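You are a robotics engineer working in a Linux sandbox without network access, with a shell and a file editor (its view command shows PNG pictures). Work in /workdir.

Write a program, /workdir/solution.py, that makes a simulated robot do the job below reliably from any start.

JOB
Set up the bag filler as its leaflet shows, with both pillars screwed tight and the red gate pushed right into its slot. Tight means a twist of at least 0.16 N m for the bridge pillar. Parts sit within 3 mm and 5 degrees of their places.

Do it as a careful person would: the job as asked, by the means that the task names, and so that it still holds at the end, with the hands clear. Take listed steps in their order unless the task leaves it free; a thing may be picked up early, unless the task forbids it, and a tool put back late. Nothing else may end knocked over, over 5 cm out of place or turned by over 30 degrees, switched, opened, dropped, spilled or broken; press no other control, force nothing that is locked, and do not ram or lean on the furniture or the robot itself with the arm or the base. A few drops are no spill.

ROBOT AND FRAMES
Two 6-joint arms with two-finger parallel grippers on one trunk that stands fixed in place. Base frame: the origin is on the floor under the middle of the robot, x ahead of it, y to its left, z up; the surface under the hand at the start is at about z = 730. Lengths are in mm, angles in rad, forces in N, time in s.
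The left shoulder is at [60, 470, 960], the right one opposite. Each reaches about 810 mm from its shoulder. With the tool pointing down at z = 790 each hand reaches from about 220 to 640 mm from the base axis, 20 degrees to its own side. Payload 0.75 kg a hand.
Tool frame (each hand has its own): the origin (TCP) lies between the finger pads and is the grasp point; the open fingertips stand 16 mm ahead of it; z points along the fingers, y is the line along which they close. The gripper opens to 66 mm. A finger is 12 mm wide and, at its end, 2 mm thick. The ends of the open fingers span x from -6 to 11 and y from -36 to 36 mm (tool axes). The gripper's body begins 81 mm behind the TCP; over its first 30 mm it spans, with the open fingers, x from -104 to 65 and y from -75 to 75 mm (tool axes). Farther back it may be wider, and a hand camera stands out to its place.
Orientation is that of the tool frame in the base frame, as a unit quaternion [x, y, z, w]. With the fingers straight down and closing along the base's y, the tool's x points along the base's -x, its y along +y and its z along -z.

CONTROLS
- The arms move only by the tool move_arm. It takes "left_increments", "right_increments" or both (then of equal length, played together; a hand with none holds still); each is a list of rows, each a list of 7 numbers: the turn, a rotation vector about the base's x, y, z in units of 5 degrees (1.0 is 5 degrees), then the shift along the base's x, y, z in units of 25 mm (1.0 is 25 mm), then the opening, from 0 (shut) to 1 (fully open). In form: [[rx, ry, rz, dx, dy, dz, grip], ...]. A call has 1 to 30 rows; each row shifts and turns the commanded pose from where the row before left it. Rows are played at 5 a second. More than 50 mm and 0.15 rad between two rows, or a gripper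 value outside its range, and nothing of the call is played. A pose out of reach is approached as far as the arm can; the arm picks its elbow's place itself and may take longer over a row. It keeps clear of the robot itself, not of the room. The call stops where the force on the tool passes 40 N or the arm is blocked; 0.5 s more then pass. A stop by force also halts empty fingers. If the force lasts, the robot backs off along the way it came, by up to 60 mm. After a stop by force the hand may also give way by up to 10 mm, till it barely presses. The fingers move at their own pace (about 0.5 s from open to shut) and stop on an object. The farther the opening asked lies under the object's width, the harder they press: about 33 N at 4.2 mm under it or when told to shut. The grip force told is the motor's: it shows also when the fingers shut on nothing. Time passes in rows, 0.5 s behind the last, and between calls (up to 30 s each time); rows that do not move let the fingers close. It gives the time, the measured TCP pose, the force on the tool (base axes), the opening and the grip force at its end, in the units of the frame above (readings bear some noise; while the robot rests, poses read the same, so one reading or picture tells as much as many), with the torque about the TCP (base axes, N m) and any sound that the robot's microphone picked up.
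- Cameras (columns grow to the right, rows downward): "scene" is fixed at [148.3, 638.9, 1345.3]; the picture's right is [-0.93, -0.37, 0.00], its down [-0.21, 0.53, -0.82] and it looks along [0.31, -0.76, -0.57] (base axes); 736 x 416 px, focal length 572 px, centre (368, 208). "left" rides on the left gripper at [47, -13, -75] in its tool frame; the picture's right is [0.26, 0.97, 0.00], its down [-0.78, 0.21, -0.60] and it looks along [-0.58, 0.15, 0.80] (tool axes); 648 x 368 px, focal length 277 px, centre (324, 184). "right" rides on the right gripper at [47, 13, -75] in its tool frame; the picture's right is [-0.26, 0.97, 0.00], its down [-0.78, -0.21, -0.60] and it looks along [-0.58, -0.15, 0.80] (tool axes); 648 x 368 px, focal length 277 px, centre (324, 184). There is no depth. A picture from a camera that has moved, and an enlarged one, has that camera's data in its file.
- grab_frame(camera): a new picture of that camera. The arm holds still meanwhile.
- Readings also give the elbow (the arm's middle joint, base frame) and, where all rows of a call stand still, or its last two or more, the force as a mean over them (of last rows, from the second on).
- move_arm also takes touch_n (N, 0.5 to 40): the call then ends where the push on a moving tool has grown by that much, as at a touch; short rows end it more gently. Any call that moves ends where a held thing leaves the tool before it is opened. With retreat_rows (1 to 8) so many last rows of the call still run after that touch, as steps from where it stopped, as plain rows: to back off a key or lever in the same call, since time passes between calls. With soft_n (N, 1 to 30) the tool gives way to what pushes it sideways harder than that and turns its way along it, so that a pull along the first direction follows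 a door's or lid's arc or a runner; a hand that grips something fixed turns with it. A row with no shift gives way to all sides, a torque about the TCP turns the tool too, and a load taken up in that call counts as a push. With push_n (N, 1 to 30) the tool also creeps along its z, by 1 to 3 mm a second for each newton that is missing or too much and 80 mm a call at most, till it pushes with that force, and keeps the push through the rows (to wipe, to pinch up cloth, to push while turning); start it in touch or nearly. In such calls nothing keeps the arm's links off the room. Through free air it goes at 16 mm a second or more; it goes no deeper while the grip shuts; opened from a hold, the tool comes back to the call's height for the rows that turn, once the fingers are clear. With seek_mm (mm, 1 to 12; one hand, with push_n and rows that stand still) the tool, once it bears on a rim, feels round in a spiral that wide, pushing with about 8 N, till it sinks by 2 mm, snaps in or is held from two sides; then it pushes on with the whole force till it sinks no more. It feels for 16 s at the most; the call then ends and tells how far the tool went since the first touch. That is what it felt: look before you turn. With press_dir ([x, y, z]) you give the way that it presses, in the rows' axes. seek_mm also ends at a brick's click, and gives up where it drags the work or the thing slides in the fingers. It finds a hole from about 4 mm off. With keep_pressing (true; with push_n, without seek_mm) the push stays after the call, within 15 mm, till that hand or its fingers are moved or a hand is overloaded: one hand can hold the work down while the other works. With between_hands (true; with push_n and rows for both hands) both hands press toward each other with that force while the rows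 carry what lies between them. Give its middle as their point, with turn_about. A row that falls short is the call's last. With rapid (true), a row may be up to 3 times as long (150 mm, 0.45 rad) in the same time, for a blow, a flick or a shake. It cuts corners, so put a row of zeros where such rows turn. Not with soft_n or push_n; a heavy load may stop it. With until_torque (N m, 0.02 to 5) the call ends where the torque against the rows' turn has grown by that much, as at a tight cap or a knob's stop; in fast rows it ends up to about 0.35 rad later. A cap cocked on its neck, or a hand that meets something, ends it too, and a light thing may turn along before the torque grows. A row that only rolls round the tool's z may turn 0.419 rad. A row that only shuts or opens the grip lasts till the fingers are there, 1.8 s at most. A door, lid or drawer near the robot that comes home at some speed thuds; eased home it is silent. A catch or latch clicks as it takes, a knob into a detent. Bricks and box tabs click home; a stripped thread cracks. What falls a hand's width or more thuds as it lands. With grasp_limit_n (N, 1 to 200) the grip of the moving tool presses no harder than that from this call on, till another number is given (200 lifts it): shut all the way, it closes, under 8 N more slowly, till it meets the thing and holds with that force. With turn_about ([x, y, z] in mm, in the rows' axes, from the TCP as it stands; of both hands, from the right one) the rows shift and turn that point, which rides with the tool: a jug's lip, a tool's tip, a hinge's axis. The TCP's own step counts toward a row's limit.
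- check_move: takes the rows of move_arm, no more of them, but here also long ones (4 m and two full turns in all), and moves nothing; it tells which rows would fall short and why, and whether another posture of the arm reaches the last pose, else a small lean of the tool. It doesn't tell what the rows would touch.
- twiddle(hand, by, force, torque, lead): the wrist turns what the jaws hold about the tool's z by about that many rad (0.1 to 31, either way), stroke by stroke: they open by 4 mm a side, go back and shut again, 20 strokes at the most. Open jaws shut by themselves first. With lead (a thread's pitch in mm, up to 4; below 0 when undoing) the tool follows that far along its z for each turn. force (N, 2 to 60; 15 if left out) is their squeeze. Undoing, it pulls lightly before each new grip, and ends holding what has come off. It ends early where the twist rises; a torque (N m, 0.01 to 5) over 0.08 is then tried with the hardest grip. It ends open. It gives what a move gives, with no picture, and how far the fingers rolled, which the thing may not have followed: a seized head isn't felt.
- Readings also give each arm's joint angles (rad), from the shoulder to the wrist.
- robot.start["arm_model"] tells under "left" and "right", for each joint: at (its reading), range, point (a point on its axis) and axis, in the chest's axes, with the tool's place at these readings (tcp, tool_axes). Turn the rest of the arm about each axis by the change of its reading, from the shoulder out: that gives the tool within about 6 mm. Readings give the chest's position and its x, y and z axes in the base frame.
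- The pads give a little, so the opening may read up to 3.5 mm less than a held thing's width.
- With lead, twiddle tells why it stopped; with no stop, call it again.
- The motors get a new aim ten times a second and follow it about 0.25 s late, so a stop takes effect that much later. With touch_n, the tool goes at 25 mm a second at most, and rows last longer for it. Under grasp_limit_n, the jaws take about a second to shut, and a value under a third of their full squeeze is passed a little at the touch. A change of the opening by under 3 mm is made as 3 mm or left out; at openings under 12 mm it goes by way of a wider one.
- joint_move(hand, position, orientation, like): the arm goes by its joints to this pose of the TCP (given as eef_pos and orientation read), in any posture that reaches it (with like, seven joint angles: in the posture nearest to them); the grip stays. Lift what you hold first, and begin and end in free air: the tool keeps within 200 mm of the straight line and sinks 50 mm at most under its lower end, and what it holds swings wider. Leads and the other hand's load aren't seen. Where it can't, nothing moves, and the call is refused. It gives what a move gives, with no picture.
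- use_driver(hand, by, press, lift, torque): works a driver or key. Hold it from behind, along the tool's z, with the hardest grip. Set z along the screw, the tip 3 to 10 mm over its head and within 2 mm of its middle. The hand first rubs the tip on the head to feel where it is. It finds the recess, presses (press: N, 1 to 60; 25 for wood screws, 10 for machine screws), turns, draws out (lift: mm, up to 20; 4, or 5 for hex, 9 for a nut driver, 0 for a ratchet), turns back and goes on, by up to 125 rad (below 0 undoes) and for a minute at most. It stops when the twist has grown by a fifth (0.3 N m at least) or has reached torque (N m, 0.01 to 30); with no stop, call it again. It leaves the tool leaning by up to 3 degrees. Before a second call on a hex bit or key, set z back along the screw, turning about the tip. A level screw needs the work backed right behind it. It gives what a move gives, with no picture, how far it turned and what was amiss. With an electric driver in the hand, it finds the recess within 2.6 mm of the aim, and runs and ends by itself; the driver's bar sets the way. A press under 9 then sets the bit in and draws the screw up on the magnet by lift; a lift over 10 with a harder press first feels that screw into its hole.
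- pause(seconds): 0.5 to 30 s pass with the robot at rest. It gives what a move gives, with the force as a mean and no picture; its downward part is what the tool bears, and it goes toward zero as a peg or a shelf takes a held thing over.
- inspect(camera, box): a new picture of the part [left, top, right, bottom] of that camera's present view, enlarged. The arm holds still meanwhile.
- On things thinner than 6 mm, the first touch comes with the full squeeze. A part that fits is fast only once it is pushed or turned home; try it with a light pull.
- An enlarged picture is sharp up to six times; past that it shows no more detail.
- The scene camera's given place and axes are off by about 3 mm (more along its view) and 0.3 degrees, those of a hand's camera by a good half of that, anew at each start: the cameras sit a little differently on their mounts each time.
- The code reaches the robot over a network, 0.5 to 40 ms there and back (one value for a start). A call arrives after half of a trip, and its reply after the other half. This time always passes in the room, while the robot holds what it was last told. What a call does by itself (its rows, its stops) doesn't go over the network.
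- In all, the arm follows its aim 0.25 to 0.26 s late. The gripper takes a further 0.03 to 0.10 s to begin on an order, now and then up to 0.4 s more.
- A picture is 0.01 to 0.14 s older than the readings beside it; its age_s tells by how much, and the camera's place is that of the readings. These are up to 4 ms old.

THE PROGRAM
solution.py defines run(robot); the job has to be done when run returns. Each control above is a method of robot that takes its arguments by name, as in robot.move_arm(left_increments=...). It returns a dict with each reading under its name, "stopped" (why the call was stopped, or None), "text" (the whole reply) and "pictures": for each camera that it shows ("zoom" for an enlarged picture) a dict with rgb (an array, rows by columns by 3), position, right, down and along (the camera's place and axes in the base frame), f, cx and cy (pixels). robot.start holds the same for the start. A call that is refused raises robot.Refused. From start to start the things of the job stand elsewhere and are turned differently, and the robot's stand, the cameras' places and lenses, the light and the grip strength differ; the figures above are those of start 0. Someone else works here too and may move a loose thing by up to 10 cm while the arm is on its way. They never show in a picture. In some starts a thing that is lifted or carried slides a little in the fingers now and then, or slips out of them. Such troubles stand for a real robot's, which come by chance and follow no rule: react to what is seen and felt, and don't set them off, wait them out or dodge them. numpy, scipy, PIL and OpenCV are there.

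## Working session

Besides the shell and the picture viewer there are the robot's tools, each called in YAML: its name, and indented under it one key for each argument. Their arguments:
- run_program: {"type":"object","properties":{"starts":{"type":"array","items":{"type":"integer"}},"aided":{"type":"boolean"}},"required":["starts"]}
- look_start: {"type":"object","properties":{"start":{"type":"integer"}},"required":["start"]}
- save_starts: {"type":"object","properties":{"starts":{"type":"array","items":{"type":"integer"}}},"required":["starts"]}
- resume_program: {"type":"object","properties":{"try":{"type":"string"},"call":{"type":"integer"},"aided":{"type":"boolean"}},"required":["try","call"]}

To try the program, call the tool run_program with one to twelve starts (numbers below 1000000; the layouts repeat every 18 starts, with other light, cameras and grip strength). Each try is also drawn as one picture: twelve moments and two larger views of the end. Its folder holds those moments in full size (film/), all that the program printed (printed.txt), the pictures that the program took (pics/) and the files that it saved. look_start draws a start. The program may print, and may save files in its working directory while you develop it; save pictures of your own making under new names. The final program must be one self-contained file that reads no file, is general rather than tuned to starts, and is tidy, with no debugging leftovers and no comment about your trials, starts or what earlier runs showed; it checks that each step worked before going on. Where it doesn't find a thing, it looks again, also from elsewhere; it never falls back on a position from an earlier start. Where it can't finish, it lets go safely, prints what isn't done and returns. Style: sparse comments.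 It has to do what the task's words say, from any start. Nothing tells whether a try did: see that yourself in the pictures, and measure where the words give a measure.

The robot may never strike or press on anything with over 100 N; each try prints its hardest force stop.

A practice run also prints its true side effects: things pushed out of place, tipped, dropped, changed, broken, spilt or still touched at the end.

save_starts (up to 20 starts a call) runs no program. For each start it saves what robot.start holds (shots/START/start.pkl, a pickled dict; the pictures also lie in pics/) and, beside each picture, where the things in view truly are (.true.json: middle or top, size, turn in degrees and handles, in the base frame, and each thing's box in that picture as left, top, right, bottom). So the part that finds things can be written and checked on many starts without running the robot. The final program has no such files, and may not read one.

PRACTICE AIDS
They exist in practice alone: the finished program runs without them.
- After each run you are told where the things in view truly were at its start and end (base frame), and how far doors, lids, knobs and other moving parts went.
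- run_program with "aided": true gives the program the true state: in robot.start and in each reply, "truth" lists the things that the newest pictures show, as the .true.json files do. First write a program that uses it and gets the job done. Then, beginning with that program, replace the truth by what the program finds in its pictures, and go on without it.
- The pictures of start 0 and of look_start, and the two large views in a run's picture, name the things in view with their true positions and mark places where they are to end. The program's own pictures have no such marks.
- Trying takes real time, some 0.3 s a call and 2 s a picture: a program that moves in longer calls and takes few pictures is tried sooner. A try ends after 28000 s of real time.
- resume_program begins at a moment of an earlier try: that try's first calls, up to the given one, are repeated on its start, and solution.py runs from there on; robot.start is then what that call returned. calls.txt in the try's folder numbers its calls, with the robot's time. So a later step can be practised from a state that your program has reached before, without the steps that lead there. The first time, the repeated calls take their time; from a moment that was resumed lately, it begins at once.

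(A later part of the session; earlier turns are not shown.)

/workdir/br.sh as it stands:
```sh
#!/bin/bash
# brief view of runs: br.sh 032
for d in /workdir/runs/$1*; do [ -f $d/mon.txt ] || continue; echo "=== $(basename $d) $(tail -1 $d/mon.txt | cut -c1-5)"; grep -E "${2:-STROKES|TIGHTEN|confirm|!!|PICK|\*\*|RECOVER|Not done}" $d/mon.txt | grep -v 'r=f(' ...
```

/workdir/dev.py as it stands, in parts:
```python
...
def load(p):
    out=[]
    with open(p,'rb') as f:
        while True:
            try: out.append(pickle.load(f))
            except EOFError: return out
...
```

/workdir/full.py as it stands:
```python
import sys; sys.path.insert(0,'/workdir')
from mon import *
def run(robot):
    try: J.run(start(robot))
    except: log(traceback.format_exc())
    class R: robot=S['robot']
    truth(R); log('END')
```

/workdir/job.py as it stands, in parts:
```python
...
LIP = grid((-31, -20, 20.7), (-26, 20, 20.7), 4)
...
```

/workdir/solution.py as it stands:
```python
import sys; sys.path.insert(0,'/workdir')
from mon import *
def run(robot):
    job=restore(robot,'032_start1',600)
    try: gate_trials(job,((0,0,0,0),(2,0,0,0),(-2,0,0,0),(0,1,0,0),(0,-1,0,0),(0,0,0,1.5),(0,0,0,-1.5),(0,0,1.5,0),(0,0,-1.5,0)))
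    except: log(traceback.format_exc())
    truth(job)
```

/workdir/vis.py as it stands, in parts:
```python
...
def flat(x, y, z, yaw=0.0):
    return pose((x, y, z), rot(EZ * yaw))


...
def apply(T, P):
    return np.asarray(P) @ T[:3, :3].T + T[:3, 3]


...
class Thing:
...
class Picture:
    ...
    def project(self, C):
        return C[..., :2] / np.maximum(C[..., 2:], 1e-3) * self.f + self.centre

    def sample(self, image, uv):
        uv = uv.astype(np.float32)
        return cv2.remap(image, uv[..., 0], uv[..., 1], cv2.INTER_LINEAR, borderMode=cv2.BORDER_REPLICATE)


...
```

```bash
cd /workdir; cat plan.py mon.py
```

```text
from arm import *
from collections import namedtuple
from functools import lru_cache

PAD = np.array([2.0, 0.0, 8.0])
LIFT = 45.0
Grip = namedtuple("Grip", "point heading width opening")
Stage = namedtuple("Stage", "cost arm grip tool pick place")
GRIPS = dict(pillar=[Grip((0, 0, 62), 0, 24, 44)],
             cup=[Grip((0, 0, 28), 0, 51, 66)] + [Grip((0, side * 24.4, 31), 0, 2, 16) for side in (-1, 1)],
             bridge=[Grip((0, 0, 34), side * np.pi / 2, 46, 64) for side in (-1, 1)],
             gate=[Grip((-33.4, 0, 16), 0, 24, 42)],
             hopper=[Grip((0, side * 40.5, 62), 0, 3, 20) for side in (-1, 1)], cover=[Grip((0, 0, 22.5), 0, 23, 44)])
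HAND = [Box(None, (-33, -76, -108), (33, 76, -79)), Box(None, (-12, -76, -79), (18, 76, -71)), Box(None, (33, -28, -100), (66, 28, -70)),
        Box(None, (-112, -28, -150), (-33, 28, -92)), Box(None, (-42, -35, -235), (42, 35, -108))]


def grid(lo, hi, step):
    axes = [np.linspace(a, b, int((b - a) / step) + 2) for a, b in zip(lo, hi)]
    return np.stack(np.meshgrid(*axes), -1).reshape(-1, len(axes))


@lru_cache(None)
def hand_points(opening):
    points = [P[box.distance(P) > -.1] for box, step in zip(HAND, (11, 9, 11, 16, 24)) for P in [grid(box.lo, box.hi, step)]]
    for z in np.r_[np.arange(-80, -10, 10), np.arange(-14, 17, 6)]:
        lo = np.interp(z, (-62, -44, 0, 16), (-33, -28, -7, -6)), 0
        hi = np.interp(z, (-52, -44, 16), (31, 23, 11)), np.interp(z, (-66, -44, -18, 16), (27, 22, 17, 3))
        P = np.insert(grid(lo, hi, 12), 2, z, axis=1) + EY * opening / 2
        points += [P, P * [1, -1, 1]]
    return np.vstack(points)


@lru_cache(None)
def part_points(name):
    P = grid((-46, -86, 0), (46, 86, 100), 5)
    return P[np.abs(Thing(name, SHAPES[name], np.eye(4)).distance(P)) < 1.8][::2]


def clearance(P, things):
    P = P[P[:, 2] < BOARD_TOP + 290]
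    best = 50.0
    for thing in things:
        near = P if thing.name not in LEVELS else P[np.linalg.norm(P - thing.T[:3, 3] - EZ * 35, axis=1) < 125 + best]
        if len(near):
            best = min(best, thing.distance(near).min())
    return best


def tool_on(grip, tilt):
    """The tool's pose in the frame of the part that it grips."""
    return pose(grip.point, aim(grip.heading, tilt)) @ pose(-PAD)


def raised(T, by):
    return pose(EZ * by) @ T


def strain(arm, T):
    """How awkward a pose, and the way straight up from it, is for an arm; inf if out of reach."""
    T = nudge(T, -arm.offset)
    stretch = np.linalg.norm(raised(T, LIFT)[:3, 3] - T[:3, 2] * arm.hand - arm.shoulder)
    q = arm.joints(T) if stretch < REACH else None
    if q is None or q[4] < .4 or (q < arm.limits[:, 0] + .2).any() or (q > arm.limits[:, 1] - .2).any():
        return np.inf
    return (max(stretch - 545, 0) / 30) ** 2 + .5 * q[3] ** 2 + .15 * q[5] ** 2


def crowding(T, opening, things):
    room = min(clearance(apply(raised(T, by), hand_points(opening)), things) for by in (0, LIFT * .6))
    return (max(11 - room, 0) / 5) ** 2 if room > 3.5 else np.inf


def best_turn(arm, T, thing, grip, tool, things, bound):
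    """The easiest way for an arm to be at a part; round ones can be taken from any side."""
    options = [T @ flat(0, 0, 0, a) for a in (np.radians(np.arange(0, 360, 12)) if thing.round else [0])]
    best = bound, None
    for cost, k in sorted((strain(arm, option @ tool), k) for k, option in enumerate(options)):
        if cost >= best[0]:
            break
        cost += crowding(options[k] @ tool, grip.opening, things)
        if cost < best[0]:
            best = cost, options[k]
    return best


def plan_stage(arms, thing, start, end, things, bound=14.0):
    """The best arm and grip to carry a part from one pose to another without letting go."""
    best = Stage(bound, *[None] * 5)
    for tilt in np.radians(np.arange(0, 43, 6)):
        lean = (tilt / .42) ** 2
        for arm in arms:
            for grip in GRIPS[thing.name]:
                tool = tool_on(grip, tilt)
                first, place = best_turn(arm, end, thing, grip, tool, things, best.cost - lean)
                if place is not None:
                    second, pick = best_turn(arm, start, thing, grip, tool, things, best.cost - lean - first)
                    if pick is not None:
                        best = Stage(lean + first + second, arm, grip, tool, pick, place)
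    return best if best.arm else None


def free_spots(thing, board, things):
    """Poses in which a part can be set down on the board."""
    if thing.name == "bridge":
        return [board.T @ flat(-75, 0, 2)]
    if thing.name == "hopper":
        return [board.T @ flat(90, -190, 8)]
    outline_ = part_points(thing.name)[::3] * [1, 1, 0] + EZ * 19
    spots = [board.T @ flat(x, y, 0) for x, y in grid((-115, -225), (115, 225), 20)]
    return [T for T in spots if clearance(apply(T, outline_), things) > 18.5]


def plan_move(arms, thing, end, board, things):
    """One stage, or two with the part set down between them."""
    direct = plan_stage(arms, thing, thing.T, end, things)
    best = (direct.cost, [direct]) if direct else (24.0, None)
    if best[0] > 5:
        spots = sorted(free_spots(thing, board, things),
                       key=lambda T: max(np.linalg.norm((T[:3, 3] - arm.shoulder)[:2]) for arm in arms))
        tried = []
        for spot in spots:
            if len(tried) < 8 and all(np.linalg.norm(spot[:3, 3] - other) > 35 for other in tried):
                tried.append(spot[:3, 3])
                second = plan_stage(arms, thing, spot, end, things, best[0] - 4)
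                first = second and plan_stage(arms, thing, thing.T, spot, things, best[0] - 4 - second.cost)
                if first:
                    best = first.cost + second.cost + 4, [first, second]
    return best


def plan_strokes(arms, seat, things):
    """The arm, the lean and the range of headings with which to screw a pillar down."""
    grip, best = GRIPS["pillar"][0], (np.inf,)
    for tilt in np.radians(np.arange(0, 43, 4)):
        tool = tool_on(grip, tilt)
        for arm in arms:
            outward = np.arctan2(*(seat[:3, 3] - arm.shoulder)[1::-1]) - yaw_of(seat)
            headings = outward + np.radians(np.arange(85, -86, -10))
            poses = [seat @ flat(0, 0, 0, a) @ tool for a in headings]
            if (tilt / .3) ** 2 >= best[0]:
                continue
            costs = [strain(arm, T) for T in poses]
            costs = [c + crowding(T, 40, things) if c < np.inf else c for c, T in zip(costs, poses)]
            for i in range(len(poses)):
                for j in range(i + 4, len(poses)):
                    sweep = headings[i] - headings[j]
                    cost = (tilt / .3) ** 2 + max(costs[i:j + 1]) + 4 / sweep + sweep * np.sin(tilt)
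                    if cost < best[0]:
                        best = cost, arm, tool, headings[i], sweep
    if len(best) == 1:
        raise Trouble("no arm can turn the pillar")
    return best[1:]


def in_reach(arm, T, reach=REACH - 6):
    """The pose, drawn in toward the shoulder if it has to be."""
    w = T[:3, 3] - arm.offset[:3] - rot(-arm.offset[3:]) @ T[:3, 2] * arm.hand - arm.shoulder
    spare = np.sqrt(max(reach ** 2 - w[2] ** 2, 1)) / np.hypot(*w[:2]) - 1
    return pose(w * [1, 1, 0] * min(spare, 0)) @ T


def plan_route(arm, goal, things):
    """Joint angles up, across and down to a pose, as low as leaves room."""
    start = arm.pose
    points = hand_points(int(arm.width))
    if arm.held:
        points = np.vstack([points, apply(arm.hold, part_points(arm.held.name))])
    ends = [(T[:3, 3], clearance(apply(T, points), things)) for T in (start, goal)]
    best = -np.inf, None
    for z in min(start[2, 3], goal[2, 3]) + np.arange(0, 300, 25):
        corners = [start] + [in_reach(arm, raised(T, z - T[2, 3])) if z > T[2, 3] + 1 else T for T in (start, goal)] + [goal]
        qs, poses = [], []
        for k, (A, B) in enumerate(zip(corners, corners[1:])):
            if k == 1:
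                qa, qb = arm.joints_for(A), arm.joints_for(B)
                n = int(max(np.linalg.norm(A[:3, 3] - B[:3, 3]) / 22, np.abs(qb - qa).max() / .11)) + 1
                leg = [qa + (qb - qa) * (1 - np.cos(np.pi * (i + 1) / (n + 1))) / (1 - np.cos(np.pi * n / (n + 1))) for i in range(n)]
            else:
                leg = [arm.joints_for(T) for T in between(A, B, 16)] if A is not B else []
            qs += leg
        poses = [nudge(arm.forward(q), arm.error(q)) for q in qs]
        spare = min(clearance(apply(T, points), things)
                    - min(18, *(room - 2 + .1 * np.linalg.norm(T[:3, 3] - at) for at, room in ends)) for T in poses)
        if spare > best[0] + .5:
            best = spare, qs
        if spare >= 0:
            break
    if best[0] < -10:
        raise Trouble("the %s arm has no free way" % arm.side)
    return best[1]
"""Development monitor: wraps the job's methods to log what they do."""
import sys,time,traceback,functools
from dev import *
import job as J, vis as V, arm as A, plan as P
from job import *
from geo import draw,savem
def deg(d): return np.r_[d[:3],np.degrees(d[3:])]
LOG=open('mon.txt','w'); S=dict(n=0,depth=0,robot=None)
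def log(*a):
    print('%4d'%(S['robot'].n if S['robot'] else 0),' '*S['depth']+' '.join(('%.2f'%x if isinstance(x,(float,np.floating)) else str(x)) for x in a),file=LOG,flush=True)
def wrap(obj,name,after=None,before=None):
    f=getattr(obj,name)
    @functools.wraps(f)
    def g(*a,**k):
        st=before(*a,**k) if before else None
        S['depth']+=1
        try: r=f(*a,**k)
        except Exception as e:
            if not hasattr(e,'told'): e.told=1; log('!!',name,type(e).__name__,e)
            raise
        finally: S['depth']-=1
        if after: after(st,r,*a,**k)
        return r
    setattr(obj,name,g)
def truth(job,names=None):
    r=job.robot.grab_frame(camera='scene'); tr=r.get('truth')
    if tr is None: return
    tr=tr['things'] if isinstance(tr,dict) else tr
    log('TRUTH',' | '.join('%s %s y%d t%d z%d'%(t['name'].split()[-1],[int(c) for c in t['centre'][:2]],t['yaw']+90,t['tilt'],t['foot_top_z'][0]) for t in tr if (names is None or t['name'].split()[-1] in names) and 'leaflet' not in t['name']))
fits=[]
wrap(J,'fit_camera',lambda st,r,*a,**k: fits.append('cam %.2f/%d'%r[2:]))
wrap(J,'fit_thing',lambda st,r,*a,**k: fits.append('%s %.2f/%d'%(a[1].name,*r)))
def take():
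    s=' '.join(fits[-10:]); fits.clear(); return s
def look_b(job,arm,*a,**k): fits.clear(); return arm.pose,arm.hold,job.base.T
def look_a(st,r,job,arm,*a,**k):
    S['n']+=1; cv2.imwrite('o%03d.jpg'%S['n'],draw(r[0],r[1],job.things())[...,::-1])
    pickle.dump(dict(rgb=r[0].rgb.astype(np.uint8),f=r[0].f,centre=r[0].centre,blocked=np.packbits(r[0].blocked),cam=r[1],mount=arm.mount,hold=arm.hold,first=arm.first_hold,held=arm.held and arm.held.name,width=arm.width,things=[(t.name,t.T) for t in job.things()]),open('l%03d.pkl'%S['n'],'wb'))
    for p,c in S.pop('side',[]): cv2.imwrite('s%03d.jpg'%S['n'],draw(p,c,job.things())[...,::-1])
    if arm.held is job.gate and job.bridge in job.mounted: log('NOSE',nose(job),'true',tnose(job.robot.last.get('truth',[])))
    log('look',S['n'],arm.side[0],arm.pose[:3,3].round(1),'surp',deg(gap(arm.pose,st[0])),'base',deg(gap(job.base.T,st[2]))[[0,1,5]],take(),*(['hold',deg(gap(arm.hold@pose(apply(inv(arm.first_hold),PAD)),arm.first_hold@pose(apply(inv(arm.first_hold),PAD))))] if arm.held else []))
wrap(Job,'look',look_a,look_b)
wrap(Job,'watch',lambda st,r,job,arm,part,*a,**k: log('watch',part.name,part.T[:3,3],'moved',deg(gap(part.T,st)),take()),lambda job,arm,part,*a,**k: part.T)
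wrap(Job,'spot',lambda st,r,job,views,part,*a,**k: log('spot',part.name,None if part.T is None else (part.T[:3,3],round(np.degrees(yaw_of(part.T)))),take()))
wrap(Job,'find_board',lambda st,r,job: log('board',job.board.T[:3,3],np.degrees(yaw_of(job.board.T)),take()))
wrap(Arm,'settle',lambda st,r,arm,*a,**k: log('settle',S['robot'].n-st,deg(r)),lambda *a,**k:S['robot'].n)
wrap(Arm,'set_grip',lambda st,r,arm,w,**k: log('grip',w,arm.width,arm.squeeze,'shift',deg(gap(arm.pose,st))),lambda arm,*a,**k:arm.pose)
def play_a(st,r,arm,*a,**k):
    if r['stopped'] or r.get('sound'): log('** stopped',r['stopped'],'sound',r.get('sound'))
wrap(Arm,'play',play_a)
wrap(Job,'lower',lambda st,r,job,arm,at,a,*c,**k: log('lower',S['robot'].n-st,'to',a,'reached',r,'off',deg(gap(arm.pose,at(r))),'F',arm.force),lambda *a,**k:S['robot'].n)
tws=[]
wrap(Job,'twist',lambda st,r,job,arm: tws.append(r))
wrap(Job,'tighten',lambda st,r,job,arm,*a: (log('TIGHTEN',r,np.array(tws)),tws.clear()))
wrap(Job,'pillar_height',lambda st,r,*a: log('height',r))
def conf_a(st,r,job,arm,part,seat,*a,**k): log('confirm',part.name,deg(gap(part.T,job.base.T@seat)),take()); truth(job,('base',part.name))
wrap(Job,'confirm',conf_a)
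def stg(s): return '%s t%d w%d az%d>%d to %s cost %.1f'%(s.arm.side,round(np.degrees(np.arccos(np.clip(-s.tool[2,2],-1,1)))),s.grip.width,np.degrees(yaw_of(s.pick)+s.grip.heading),np.degrees(yaw_of(s.place)+s.grip.heading),s.place[:3,3].round(),s.cost)
def grasp_a(st,r,job,part,stages): job.busy.first_hold=job.busy.hold
wrap(Job,'grasp',grasp_a,lambda job,part,s: log('PICK',part.name,len(s),stg(s[0])))
Arm.first_hold=None
def rec_b(job,afresh): log('RECOVER',afresh); truth(job)
wrap(Job,'recover',None,rec_b)
wrap(Job,'notice_moves',lambda st,r,*a: log('others',take()))
def side_a(st,r,job,part): S['side']=r; fits.append('SIDE%d'%len(r))
wrap(Job,'side_views',side_a)
def tnose(tr):
    g=[t for t in tr if 'gate' in t['name']]; b=[t for t in tr if t['name']=='filler base']
    if not g or not b: return None
    g=g[0]; b=b[0]
    G=pose(g['centre'],rot(EZ*np.radians(g['yaw']+90))@rot(EY*np.radians(g['tilt'])))@pose((.5,0,-12))
    return np.r_[apply(inv(flat(*b['centre'][:2],821,np.radians(b['yaw']+90)))@G,NOSE)-MOUTH,g['tilt'],g['yaw']-b['yaw']].round(1)
def nose(job):
    G=inv(job.bridge.T)@job.gate.T; return np.r_[apply(G,NOSE)-MOUTH,np.degrees(rotvec(G[:3,:3]))].round(1)
wrap(Job,'lip_missing',lambda st,r,*a: r and log('lip missing'))
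for n in('mount','set_pillar','slide_gate','prepare','finish','lift','travel','bring','enter_slot'): wrap(Job,n)
def att_a(st,r,job,*a,**k): save(job)
wrap(Job,'attempt',att_a)
wrap(J,'plan_strokes',lambda st,r,*a: log('STROKES',r[0].side,round(np.degrees(np.arccos(np.clip(-r[1][2,2],-1,1)))),np.degrees(r[2]),np.degrees(r[3])))
for n in('put','release','screw','survey'): wrap(Job,n,None,lambda *a,n=n,**k: log(n.upper()))
def zoom(job,arm,at,name,w=160):
    cam=arm.pose@arm.mount; C=apply(inv(cam),at); u,v=C[:2]/C[2]*277+[324,184]; h=w*368//648
    box=[int(np.clip(u-w/2,0,648-w)),int(np.clip(v-h/2,0,368-h))]; box+=[box[0]+w,box[1]+h]
    z=arm.picture(box); cv2.imwrite(name+'.png',z.rgb.astype(np.uint8)[...,::-1]); cv2.imwrite(name+'o.png',draw(z,cam,job.things())[...,::-1])
    pickle.dump((z,cam,[(t.name,t.T) for t in job.things()]),open(name+'.pkl','wb'))
def start(robot,n=0):
    S['robot']=Log(robot); S['robot'].n=n; return S['robot']
def save(job):
    r=job.robot; job.robot=None
    for a in job.arms: a.robot=None
    pickle.dump(job,open('state_%d.pkl'%r.n,'wb')); log('STATE',r.n)
    job.robot=r
    for a in job.arms: a.robot=r
def restore(robot,folder,n):
    job=pickle.load(open('/workdir/runs/%s/state_%d.pkl'%(folder,n),'rb')); job.robot=start(robot,n)
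    for a in job.arms:
        a.robot=job.robot; a.going=getattr(a,'going',np.zeros(6))
        if not hasattr(a,'lens'): a.lens=Picture(load('/workdir/runs/%s/log.pkl'%folder)[0][2]['pictures'][a.side])
    for t in [job.board,job.base,*job.parts]: t.shape=SHAPES[t.name]; t.last=getattr(t,'last',None)
    job.blind=getattr(job,'blind',0); job.stages=getattr(job,'stages',[])
    return job
class Replay(Log):
    def __init__(s,robot,folder,upto):
        s.old=load('/workdir/runs/%s/log.pkl'%folder)[:upto+1]; s.r=robot; s.start=s.old[0][2]; s.Refused=robot.Refused if robot else Exception
        s.f=open('log.pkl','wb'); s.n=0; s.put('start',{},s.start)
    def __getattr__(s,name):
        def f(**k):
            s.n+=1
            if s.n<len(s.old):
                assert s.old[s.n][0]==name,(s.n,name,s.old[s.n][0])
                k,r=s.old[s.n][1:]
            else: r=getattr(s.r,name)(**k)
            s.put(name,k,r); return r
        return f
def replay(robot,folder,n):
    S['robot']=Replay(robot,folder,n); return S['robot']
def yaws(job):
    tr=job.robot.grab_frame(camera='scene')['truth']
    return [(t['name'].split()[-1],[int(c) for c in t['centre'][:2]],int(t['yaw']+90)) for t in tr if 'base' in t['name'] or ('pillar' in t['name'] and t['foot_top_z'][0]>750)]
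wrap(Job,'push_gate',lambda st,r,job,arm: log('PUSHED',S['robot'].n-st,'depth',job.gate_depth()),lambda *a:S['robot'].n)
def gate_trials(job,errors):
    seat = job.mounted[job.bridge] @ pose(MOUTH - NOSE + EX * SLOT_DEPTH)
    for a in sorted(job.arms,key=lambda a:a is not job.busy): job.travel(a,job.home(a))
    arm=job.bring(job.gate,seat); save(job); gh=job.gate_hand
    for side,roll,z,x in errors:
        def hand(arm,depth,lift=0.):
            E=pose(NOSE+EY*side*arm.sign+EX*x+EZ*z,rot(np.radians([roll*arm.sign,0,0])))@pose(-NOSE)
            return gh(arm,depth,lift)@arm.hold@E@inv(arm.hold)
        job.gate_hand=hand
        try:
            job.enter_slot(arm); del job.gate_hand
            job.push_gate(arm)
            log('RESULT',side,roll,z,x,'depth',job.gate_depth(),'true',tnose(job.robot.last['truth']))
            for d in np.arange(job.gate_depth(),-12,-4):
                job.gate.T=arm.pose@arm.hold
                at=lambda d: job.bridge.T@pose(MOUTH-NOSE+EX*d)@inv(arm.hold)
                arm.step(arm.joints_for(at(d-4))-arm.joints_for(at(d))+.5*arm.trim(arm.miss(at(d),PAD)*[0,1,1,0,0,0],PAD),learn=False)
            job.gate.T=arm.pose@arm.hold
        except Trouble as e: log('RESULT',side,roll,z,x,e); job.__dict__.pop('gate_hand',0)
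        job.back_off(arm)
        if not arm.held: break
        job.look(arm)
        if np.arctan2(inv(arm.hold)[0,2],-inv(arm.hold)[2,2])<.12:
            job.set_aside(arm); arm=job.bring(job.gate,seat)
    job.attempt(job.slide_gate,tries=3)
```

```bash
cd /workdir; cp solution.py tmp/sol_gate_trials.py; cp full.py solution.py; df -h /workdir | tail -1; du -sh runs; cat dev.py
```

```text
/dev/vda        252G  5.7G   76G   7% /
4.2G	runs
import numpy as np, pickle
from scipy.spatial.transform import Rotation as Ro
np.set_printoptions(precision=2,suppress=True,linewidth=200)
class Log:
    def __init__(s,robot):
        s.r=robot; s.start=robot.start; s.Refused=robot.Refused; s.f=open('log.pkl','wb'); s.n=0
        s.put('start',{},robot.start)
    def put(s,name,k,r):
        pickle.dump((name,k,r),s.f); s.f.flush()
    def __getattr__(s,name):
        def f(**k):
            s.n+=1
            r=getattr(s.r,name)(**k); s.put(name,k,r)
            if name!='inspect': s.last=r
            return r
        return f
def load(p):
    out=[]
    with open(p,'rb') as f:
        while True:
            try: out.append(pickle.load(f))
            except EOFError: return out
D=Ro.from_quat([0,1,0,0])
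class Simple:
    def __init__(s,robot):
        s.r=robot; st=robot.start
        s.cmd={h:[np.array(st[h+'_eef_pos']),Ro.from_quat(st[h+'_orientation'])] for h in('left','right')}
    def mv(s,h,p,R=None,g=1,n=None,quiet=True,**k):
        cmd=s.cmd
        p=np.array(p,float); R=cmd[h][1] if R is None else R
        d=p-cmd[h][0]; w=(R*cmd[h][1].inv()).as_rotvec()
        n=n or int(max(1,np.ceil(np.linalg.norm(d)/25),np.ceil(np.linalg.norm(w)/0.12)))
        r=s.r.move_arm(**{h+'_increments':[list(w/n/np.radians(5))+list(d/n/25)+[g]]*n},**k)
        cmd[h]=[p,R]
        if not quiet or r['stopped']: print(h,p,'t',r['t'],'err',np.array(r[h+'_eef_pos'])-p,np.degrees((Ro.from_quat(r[h+'_orientation'])*R.inv()).as_rotvec()),'F',r[h+'_force'],r[h+'_moment'],r['stopped'])
        return r
def ori(az,tilt,roll=0):
    return Ro.from_euler('z',az,degrees=True)*Ro.from_euler('y',-tilt,degrees=True)*D*Ro.from_euler('z',roll,degrees=True)
def projp(pic,P):
    d=np.atleast_2d(P)-np.array(pic['position']); z=d@np.array(pic['along'])
    return np.c_[pic['cx']+pic['f']*(d@np.array(pic['right']))/z,pic['cy']+pic['f']*(d@np.array(pic['down']))/z]
def rayp(pic,u,v):
    return np.array(pic['along'])+np.array(pic['right'])*(u-pic['cx'])/pic['f']+np.array(pic['down'])*(v-pic['cy'])/pic['f']
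def atz(pic,u,v,z):
    d=rayp(pic,u,v);o=np.array(pic['position']); return o+d*(z-o[2])/d[2]
```

run_program:
  starts: [0,2,6,7]
  aided: true

```text
start 0: the program ran to its end; ended at 826 s after 616 calls; force stops 0; side effects: none; picture: runs/042_start0/film.png
truly, at the start (base frame, mm): catch cup middle [342.0, 103.0, 758.0], turned 18.0 degrees; hopper bridge middle [320.0, -50.0, 760.0], turned -90.0 degrees; slide gate middle [356.0, 178.0, 763.0], turned -90.0 degrees; button hopper middle [490.0, -240.0, 782.0], turned -90.0 degrees; hopper cover middle [329.0, -230.0, 754.0], turned -117.0 degrees; bridge pillar middle [500.0, 165.0, 788.0], turned -90.0 degrees; bridge pillar middle [500.0, 105.0, 788.0], turned -90.0 degrees; filler base middle [460.0, -50.0, 753.0], turned -90.0 degrees; filler board middle [400.0, -50.0, 744.0], turned -90.0 degrees; bag filler leaflet middle [686.0, -122.0, 863.0], turned -89.0 degrees
truly, at the end (base frame, mm): catch cup middle [460.0, -49.0, 774.0], turned -31.0 degrees; hopper bridge middle [320.0, -50.0, 760.0], turned -90.0 degrees; button hopper middle [490.0, -239.0, 782.0], turned -90.0 degrees; hopper cover middle [329.0, -230.0, 754.0], turned -117.0 degrees; bridge pillar middle [460.0, -117.0, 805.0], turned -130.0 degrees; bridge pillar middle [460.0, 19.0, 805.0], turned -94.0 degrees
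Not done: the bridge, the gate, the hopper, the cover (the bridge has moved).

start 2: the program ran to its end; ended at 679 s after 485 calls; force stops 0; side effects: none; picture: runs/042_start2/film.png
truly, at the start (base frame, mm): catch cup middle [370.0, 53.0, 758.0], turned -90.0 degrees; hopper bridge middle [297.0, 6.0, 758.0], turned -94.0 degrees; slide gate middle [355.0, 128.0, 763.0], turned -90.0 degrees; button hopper middle [490.0, -290.0, 782.0], turned -90.0 degrees; hopper cover middle [283.0, -206.0, 754.0], turned -161.0 degrees; bridge pillar middle [500.0, 115.0, 788.0], turned -90.0 degrees; bridge pillar middle [500.0, 55.0, 788.0], turned -90.0 degrees; filler board middle [400.0, -100.0, 744.0], turned -90.0 degrees; filler base middle [460.0, -100.0, 753.0], turned -90.0 degrees; bag filler leaflet middle [695.0, -14.0, 863.0], turned -93.0 degrees
truly, at the end (base frame, mm): catch cup middle [461.0, -98.0, 774.0], turned -132.0 degrees; hopper bridge middle [298.0, 7.0, 758.0], turned -94.0 degrees; slide gate middle [356.0, 129.0, 763.0], turned -90.0 degrees; button hopper middle [491.0, -289.0, 782.0], turned -90.0 degrees; hopper cover middle [284.0, -205.0, 754.0], turned -161.0 degrees; bridge pillar middle [461.0, -31.0, 805.0], turned -101.0 degrees; bridge pillar middle [460.0, -167.0, 805.0], turned -116.0 degrees; filler board middle [401.0, -99.0, 744.0], turned -90.0 degrees; filler base middle [461.0, -99.0, 753.0], turned -91.0 degrees
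Not done: the bridge, the gate, the hopper, the cover (the bridge has moved).

start 6: the program ran to its end; ended at 809 s after 567 calls; force stops 0; side effects: none; picture: runs/042_start6/film.png
truly, at the start (base frame, mm): catch cup middle [478.0, 44.0, 758.0], turned -121.0 degrees; hopper bridge middle [370.0, -100.0, 760.0], turned -90.0 degrees; slide gate middle [406.0, 128.0, 763.0], turned -90.0 degrees; button hopper middle [540.0, -290.0, 782.0], turned -90.0 degrees; hopper cover middle [400.0, -273.0, 754.0], turned 113.0 degrees; bridge pillar middle [550.0, 115.0, 788.0], turned -90.0 degrees; bridge pillar middle [550.0, 55.0, 788.0], turned -90.0 degrees; filler board middle [450.0, -100.0, 744.0], turned -90.0 degrees; filler base middle [510.0, -100.0, 753.0], turned -90.0 degrees
truly, at the end (base frame, mm): catch cup middle [512.0, -98.0, 774.0], turned -144.0 degrees; hopper bridge middle [371.0, -99.0, 760.0], turned -90.0 degrees; slide gate middle [406.0, 129.0, 763.0], turned -90.0 degrees; button hopper middle [541.0, -289.0, 782.0], turned -90.0 degrees; hopper cover middle [401.0, -272.0, 754.0], turned 113.0 degrees; bridge pillar middle [511.0, -167.0, 805.0], turned -147.0 degrees; bridge pillar middle [512.0, -31.0, 805.0], turned -93.0 degrees; filler board middle [451.0, -99.0, 744.0], turned -90.0 degrees
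Not done: the bridge, the gate, the hopper, the cover (the bridge has moved).

start 7: the program ran to its end; ended at 599 s after 383 calls; force stops 0; side effects: none; picture: runs/042_start7/film.png
truly, at the start (base frame, mm): catch cup middle [422.0, -5.0, 758.0], turned -90.0 degrees; hopper bridge middle [320.0, -150.0, 760.0], turned -90.0 degrees; slide gate middle [356.0, 78.0, 763.0], turned -90.0 degrees; button hopper middle [490.0, -340.0, 782.0], turned -90.0 degrees; hopper cover middle [337.0, -355.0, 754.0], turned -49.0 degrees; bridge pillar middle [500.0, 65.0, 788.0], turned -90.0 degrees; bridge pillar middle [500.0, 5.0, 788.0], turned -90.0 degrees; filler base middle [460.0, -150.0, 753.0], turned -90.0 degrees; filler board middle [400.0, -150.0, 744.0], turned -90.0 degrees; bag filler leaflet middle [700.0, -56.0, 863.0], turned -96.0 degrees
truly, at the end (base frame, mm): catch cup middle [461.0, -149.0, 774.0], turned -130.0 degrees; hopper bridge middle [320.0, -150.0, 760.0], turned -90.0 degrees; slide gate middle [356.0, 78.0, 763.0], turned -90.0 degrees; button hopper middle [490.0, -340.0, 782.0], turned -90.0 degrees; hopper cover middle [337.0, -355.0, 754.0], turned -48.0 degrees; bridge pillar middle [459.0, -82.0, 805.0], turned -134.0 degrees; bridge pillar middle [461.0, -218.0, 805.0], turned -131.0 degrees; filler board middle [400.0, -150.0, 744.0], turned -90.0 degrees; filler base middle [460.0, -150.0, 753.0], turned -89.0 degrees
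Not done: the bridge, the gate, the hopper, the cover (the bridge has moved).
```

```bash
cd /workdir; ./br.sh 042 | head -90; grep -n -A8 'PICK bridge' runs/042_start0/mon.txt | head -30 | cut -c1-260
```

```text
=== 042_start0  616 
 19 PICK pillar 2 left t0 w24 az-48>-60 to [282. 60. 739.] cost 0.0
 93 !! lift Trouble the pillar slid in the fingers
 93 RECOVER False
 96 PICK pillar 2 left t0 w24 az-47>-60 to [282. 60. 739.] cost 0.0
 132 PICK pillar 1 right t12 w24 az71>35 to [ 457. -116. 760.] cost 0.3
 168 confirm pillar [ 0.04 -0.04 0.11 0.09 -0.09 0. ] pillar 0.91/144 pillar 0.92/146 pillar 0.91/144
 169 STROKES right 0 127.10 170.00
 261 TIGHTEN 0.10 [ 0.06 0.04 0.1 0.04 0.1 0.09 0. 0.09 0.02 0.07 0.04 0.05 0.08 -0. 0.03 0.09 0.01 0.05]
 278 TIGHTEN 0.28 [0.11 0.23 0.22 0.29 0.27]
 280 PICK pillar 1 left t18 w24 az-36>-48 to [456. 21. 760.] cost 0.6
 313 confirm pillar [ 0.27 -0.27 -0.76 -0.02 -0.23 0. ] pillar 0.88/134 pillar 0.91/138 pillar 0.91/138
 314 STROKES left 16 -3.35 90.00
 470 TIGHTEN 0.05 [ 0.07 0.03 -0.02 0.01 -0. 0.04 0.04 -0.03 -0.06 -0.04 -0. 0.01 0.02 -0.03 0.02 0.01 0.02 0.05]
 503 TIGHTEN 0.34 [0.11 0.1 0.14 0.09 0.1 0.27 0.23 0.3 0.25 0.25 0.27 0.27 0.27 0.25 0.3 0.38]
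 505 PICK cup 1 right t24 w2 az72>23 to [456. -47. 755.] cost 1.6
 548 confirm cup [ 0.09 0.58 0.28 0.06 -0.17 0. ] cup 0.96/150 cup 0.96/151 cup 0.96/150
 549 PICK bridge 1 right t18 w46 az90>89 to [456. -48. 821.] cost 1.0
 552 !! watch Trouble the bridge has moved
 552 RECOVER False
 555 PICK bridge 1 right t18 w46 az-89>89 to [456. -47. 821.] cost 2.0
 559 !! watch Trouble the bridge has moved
 559 RECOVER False
 562 PICK bridge 1 right t18 w46 az90>89 to [456. -47. 821.] cost 1.0
 566 !! watch Trouble the bridge has moved
 566 RECOVER True
 569 PICK bridge 1 right t18 w46 az-89>89 to [456. -48. 821.] cost 2.0
 574 !! watch Trouble the bridge has moved
 574 RECOVER False
 577 PICK bridge 1 right t18 w46 az89>89 to [456. -47. 821.] cost 1.0
 581 !! watch Trouble the bridge has moved
 581 RECOVER False
 584 PICK bridge 1 right t18 w46 az-89>89 to [456. -47. 821.] cost 2.0
 588 !! watch Trouble the bridge has moved
 588 RECOVER True
 591 PICK bridge 1 right t18 w46 az89>89 to [457. -47. 821.] cost 1.0
 596 !! watch Trouble the bridge has moved
 596 RECOVER False
 599 PICK bridge 1 right t18 w46 az-89>89 to [456. -47. 821.] cost 2.0
 603 !! watch Trouble the bridge has moved
 603 RECOVER False
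 606 PICK bridge 1 right t18 w46 az89>89 to [456. -48. 821.] cost 1.0
 610 !! watch Trouble the bridge has moved
 610 !! attempt Trouble the bridge has moved
=== 042_start2  485 
 19 PICK pillar 1 right t36 w24 az48>12 to [ 461. -169. 760.] cost 3.7
 53 confirm pillar [-0.71 -0.08 -0.16 -0.02 -0.07 0. ] pillar 0.98/112 pillar 0.98/111 pillar 0.98/111
 54 STROKES right 0 121.61 170.00
 146 TIGHTEN 0.09 [ 0.02 0. 0.01 0.04 0.01 0.01 0. 0.08 0.1 0.03 0.06 0.05 0.01 -0.01 -0.02 0.02 0.03 0.07]
 170 TIGHTEN 0.29 [0.13 0.21 0.22 0.14 0.11 0.19 0.2 0.25 0.24 0.27 0.29 0.3 ]
 172 PICK pillar 1 left t30 w24 az-35>-48 to [461. -34. 760.] cost 1.6
 211 confirm pillar [-0.05 0.1 -0.5 -0.01 -0. 0. ] pillar 0.95/123 pillar 0.95/123 pillar 0.94/123
 212 STROKES right 16 92.65 90.00
 358 TIGHTEN 0.02 [ 0.04 -0.01 -0.02 -0.04 -0.04 -0.03 0.01 -0.07 -0.01 -0.01 -0.07 -0.04 -0. 0.02 0. -0. -0.03 -0.07]
 397 TIGHTEN 0.30 [ 0.1 0.14 0.09 0.04 0.02 -0.01 0.13 0.16 0.18 0.19 0.23 0.26 0.14 0.2 0.2 0.2 0.2 0.21 0.29 0.26 0.21 0.19 0.23 0.27 0.25 0.29 0.3 
 399 PICK cup 1 right t12 w2 az83>47 to [ 461. -102. 755.] cost 1.1
 434 confirm cup [ 0.04 0.62 0.41 0.04 -0.05 0. ] cup 0.97/144 cup 0.97/145 cup 0.97/145
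 435 PICK bridge 1 right t6 w46 az86>89 to [ 461. -102. 821.] cost 0.4
 438 !! watch Trouble the bridge has moved
 438 RECOVER False
 441 PICK bridge 1 right t0 w46 az86>-90 to [ 461. -102. 821.] cost 1.4
 443 !! watch Trouble the bridge has moved
 443 RECOVER False
 446 PICK bridge 1 right t6 w46 az86>89 to [ 461. -102. 821.] cost 0.4
 448 !! watch Trouble the bridge has moved
 448 RECOVER True
 451 PICK bridge 1 right t0 w46 az86>-90 to [ 461. -102. 821.] cost 1.4
 453 !! watch Trouble the bridge has moved
 453 RECOVER False
 456 PICK bridge 1 right t6 w46 az86>89 to [ 461. -102. 821.] cost 0.4
 458 !! watch Trouble the bridge has moved
 458 RECOVER False
 461 PICK bridge 1 right t0 w46 az86>-90 to [ 461. -102. 821.] cost 1.4
 464 !! watch Trouble the bridge has moved
 464 RECOVER True
 467 PICK bridge 1 right t6 w46 az86>89 to [ 461. -102. 821.] cost 0.4
 469 !! watch Trouble the bridge has moved
 469 RECOVER False
 472 PICK bridge 1 right t0 w46 az86>-90 to [ 461. -102. 821.] cost 1.4
 474 !! watch Trouble the bridge has moved
 474 RECOVER False
 477 PICK bridge 1 right t6 w46 az86>89 to [ 461. -102. 821.] cost 0.4
 479 !! watch Trouble the bridge has moved
 479 !! attempt Trouble the bridge has moved
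=== 042_start6  567 
 21 PICK pillar 2 left t18 w24 az-36>-60 to [323. 10. 739.] cost 0.6
 63 PICK pillar 1 right t6 w24 az59>35 to [ 497. -164. 760.] cost 0.1
 99 confirm pillar [-0.38 -0.43 0.78 -0.21 0.21 -0. ] pillar 0.93/145 pillar 0.92/144 pillar 0.92/144
 100 STROKES right 0 120.37 170.00
 205 TIGHTEN 0.29 [0.08 0.03 0.14 0.17 0.19 0.22 0.19 0.27 0.19 0.29 0.26 0.27 0.31]
331: 549    PICK bridge 1 right t18 w46 az90>89 to [456. -48. 821.] cost 1.0
332- 552      look 88 r [319.4 -82.4 888.4] surp [-0.2  -0.3   0.18  0.01 -0.03 -0.04] base [-0.    0.05 -0.  ] cam 0.80/246 base 0.74/178
333- 552      lip missing
334- 552      !! watch Trouble the bridge has moved
335- 552  RECOVER False
336- 553  TRUTH cup [460, -49] y59 t0 z755 | bridge [320, -50] y0 t0 z741 | gate [356, 178] y0 t0 z751 | hopper [490, -239] y0 t0 z747 | cover [329, -230] y-27 t0 z739 | pillar [460, -117] y-40 t0 z755 | pillar [460, 19] y-4 t0 z755 | board [400, -50] y0 t0 z7
337- 555   SURVEY
338: 555    PICK bridge 1 right t18 w46 az-89>89 to [456. -47. 821.] cost 2.0
339- 559      look 89 r [318.5 -18.5 888.8] surp [-0.05 -0.17  0.31 -0.    0.   -0.02] base [-0.01  0.04  0.02] cam 0.87/181 base 0.84/114
340- 559      lip missing
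341- 559      !! watch Trouble the bridge has moved
342- 559  RECOVER False
343- 560  TRUTH cup [460, -49] y59 t0 z755 | bridge [320, -50] y0 t0 z741 | hopper [490, -239] y0 t0 z747 | cover [329, -230] y-27 t0 z739 | pillar [460, -117] y-40 t0 z755 | pillar [460, 19] y-4 t0 z755 | board [400, -50] y0 t0 z730 | base [460, -49] y0 t0 z7
344- 562   SURVEY
345: 562    PICK bridge 1 right t18 w46 az90>89 to [456. -47. 821.] cost 1.0
346- 566      look 90 r [320.4 -81.2 886.9] surp [-0.08  0.07  0.01  0.02 -0.03  0.  ] base [-0.03 -0.08 -0.01] cam 0.77/236 base 0.73/178
347- 566      lip missing
348- 566      !! watch Trouble the bridge has moved
349- 566  RECOVER True
350- 567  TRUTH cup [460, -49] y59 t0 z755 | bridge [320, -50] y0 t0 z741 | gate [356, 178] y0 t0 z751 | hopper [490, -239] y0 t0 z747 | cover [329, -230] y-27 t0 z739 | pillar [460, -117] y-40 t0 z755 | pillar [460, 19] y-4 t0 z755 | board [400, -50] y0 t0 z7
351- 569   SURVEY
352: 569    PICK bridge 1 right t18 w46 az-89>89 to [456. -48. 821.] cost 2.0
353- 574      look 91 r [319.1 -18.  887.8] surp [-0.06 -0.1   0.15 -0.05 -0.02  0.02] base [-0.04  0.22 -0.01] cam 0.88/187 base 0.86/116
354- 574      lip missing
355- 574      !! watch Trouble the bridge has moved
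356- 574  RECOVER False
357- 575  TRUTH cup [460, -49] y59 t0 z755 | bridge [320, -50] y0 t0 z741 | hopper [490, -239] y0 t0 z747 | cover [329, -230] y-27 t0 z739 | pillar [460, -117] y-40 t0 z755 | pillar [460, 19] y-4 t0 z755 | board [400, -50] y0 t0 z730 | base [460, -49] y0 t0 z7
358- 577   SURVEY
359: 577    PICK bridge 1 right t18 w46 az89>89 to [456. -47. 821.] cost 1.0
360- 581      look 92 r [321.6 -80.8 886.9] surp [-0.03  0.02 -0.06  0.01  0.   -0.01] base [0.11 0.04 0.01] cam 0.77/237 base 0.73/178
```

```bash
cd /workdir; cat lk.py; python3 lk.py 042_start0 88,89 1.5; cat > k1.py <<'E'
import pickle,sys
from job import *
np.set_printoptions(precision=2,suppress=True,linewidth=200)
def loadl(run,n):
    d=pickle.load(open('runs/%s/l%03d.pkl'%(run,n),'rb'))
    pic=Picture.__new__(Picture); pic.rgb=d['rgb'].astype(np.float32); pic.f=d['f']; pic.centre=d['centre']; pic.size=np.array(pic.rgb.shape[1::-1]); pic.soft=cv2.GaussianBlur(pic.rgb,(0,0),.7)
    pic.blocked=np.unpackbits(d['blocked'])[:pic.rgb.shape[0]*pic.rgb.shape[1]].reshape(pic.rgb.shape[:2])
    return pic,d['cam'],[Thing(n,SHAPES[n],T) for n,T in d['things']],d
if __name__=='__main__':
  for n in (88,89):
    pic,cam,things,d=loadl('042_start0',n)
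    b=[t for t in things if t.name=='bridge'][0]
    for flip in (0,np.pi):
        P=apply(b.T@flat(0,0,0,flip),LIP+EZ*.5); uv=pic.project(apply(inv(cam),P))
        rgb=pic.sample(pic.soft,uv[None])[0]
        print(n,flip,uv.mean(0),(rgb@TINTS[BLUE]/(rgb.mean(1)+20))[::3], rgb.mean(0))
E
python3 k1.py
```

```text
"""offline access to stored looks: python3 lk.py run n [scale [x0 y0 x1 y1]] -> tmp/a.png"""
import sys,glob; from dev import *; from vis import *; from geo import draw,savem
def folder(run): return sorted(glob.glob('/workdir/runs/%s*'%run))[0]
def look(run,n):
    d=pickle.load(open('%s/l%03d.pkl'%(folder(run),n),'rb'))
    p=Picture(dict(rgb=d['rgb'],f=d['f'],cx=d['centre'][0]+.5,cy=d['centre'][1]+.5,right=EX,down=EY,along=EZ,position=EX*0))
    p.blocked=np.unpackbits(d['blocked'])[:p.blocked.size].reshape(p.blocked.shape)
    return p,d,[Thing(n,SHAPES[n],T) for n,T in d['things']]
if __name__=='__main__':
    s=float(sys.argv[3]) if len(sys.argv)>3 else 1; ims=[]
    for n in sys.argv[2].split(','):
        p,d,W=look(sys.argv[1],int(n)); im=draw(p,d['cam'],W,s)
        if len(sys.argv)>4:
            x0,y0,x1,y1=(int(int(v)*s) for v in sys.argv[4:8]); im=im[y0:y1,x0:x1]
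        ims.append(im)
    savem(ims,'/workdir/tmp/a.png',min(len(ims),max(1,int(1900//ims[0].shape[1]))))
88 0 [361.03  41.67] [0.24 0.22 0.22 0.21 0.21 0.2  0.21 0.19 0.21 0.19 0.24 0.2  0.24 0.22 0.23 0.22 0.24 0.23 0.24 0.24 0.25 0.26 0.27 0.27] [129.3  137.18 165.12]
88 3.141592653589793 [281.    65.04] [-0.06 -0.01 -0.07 -0.02 -0.06 -0.02 -0.07 -0.02 -0.07 -0.02 -0.07 -0.01 -0.06 -0.01 -0.07 -0.04 -0.08 -0.03 -0.07 -0.05 -0.07 -0.09 -0.07 -0.09] [130.35 135.26 141.15]
89 0 [365.72  34.45] [-0.06 -0.05 -0.06 -0.06 -0.06 -0.07 -0.06 -0.07 -0.06 -0.05 -0.05 -0.06 -0.06 -0.06 -0.05 -0.05 -0.04 -0.05 -0.05 -0.04 -0.05 -0.05 -0.04 -0.04] [85.75 88.52 80.96]
89 3.141592653589793 [283.94  58.6 ] [0.68 0.76 0.72 0.76 0.71 0.77 0.7  0.76 0.71 0.75 0.73 0.74 0.7  0.76 0.71 0.73 0.71 0.72 0.69 0.72 0.71 0.72 0.7  0.72] [ 47.46  82.74 123.85]
```

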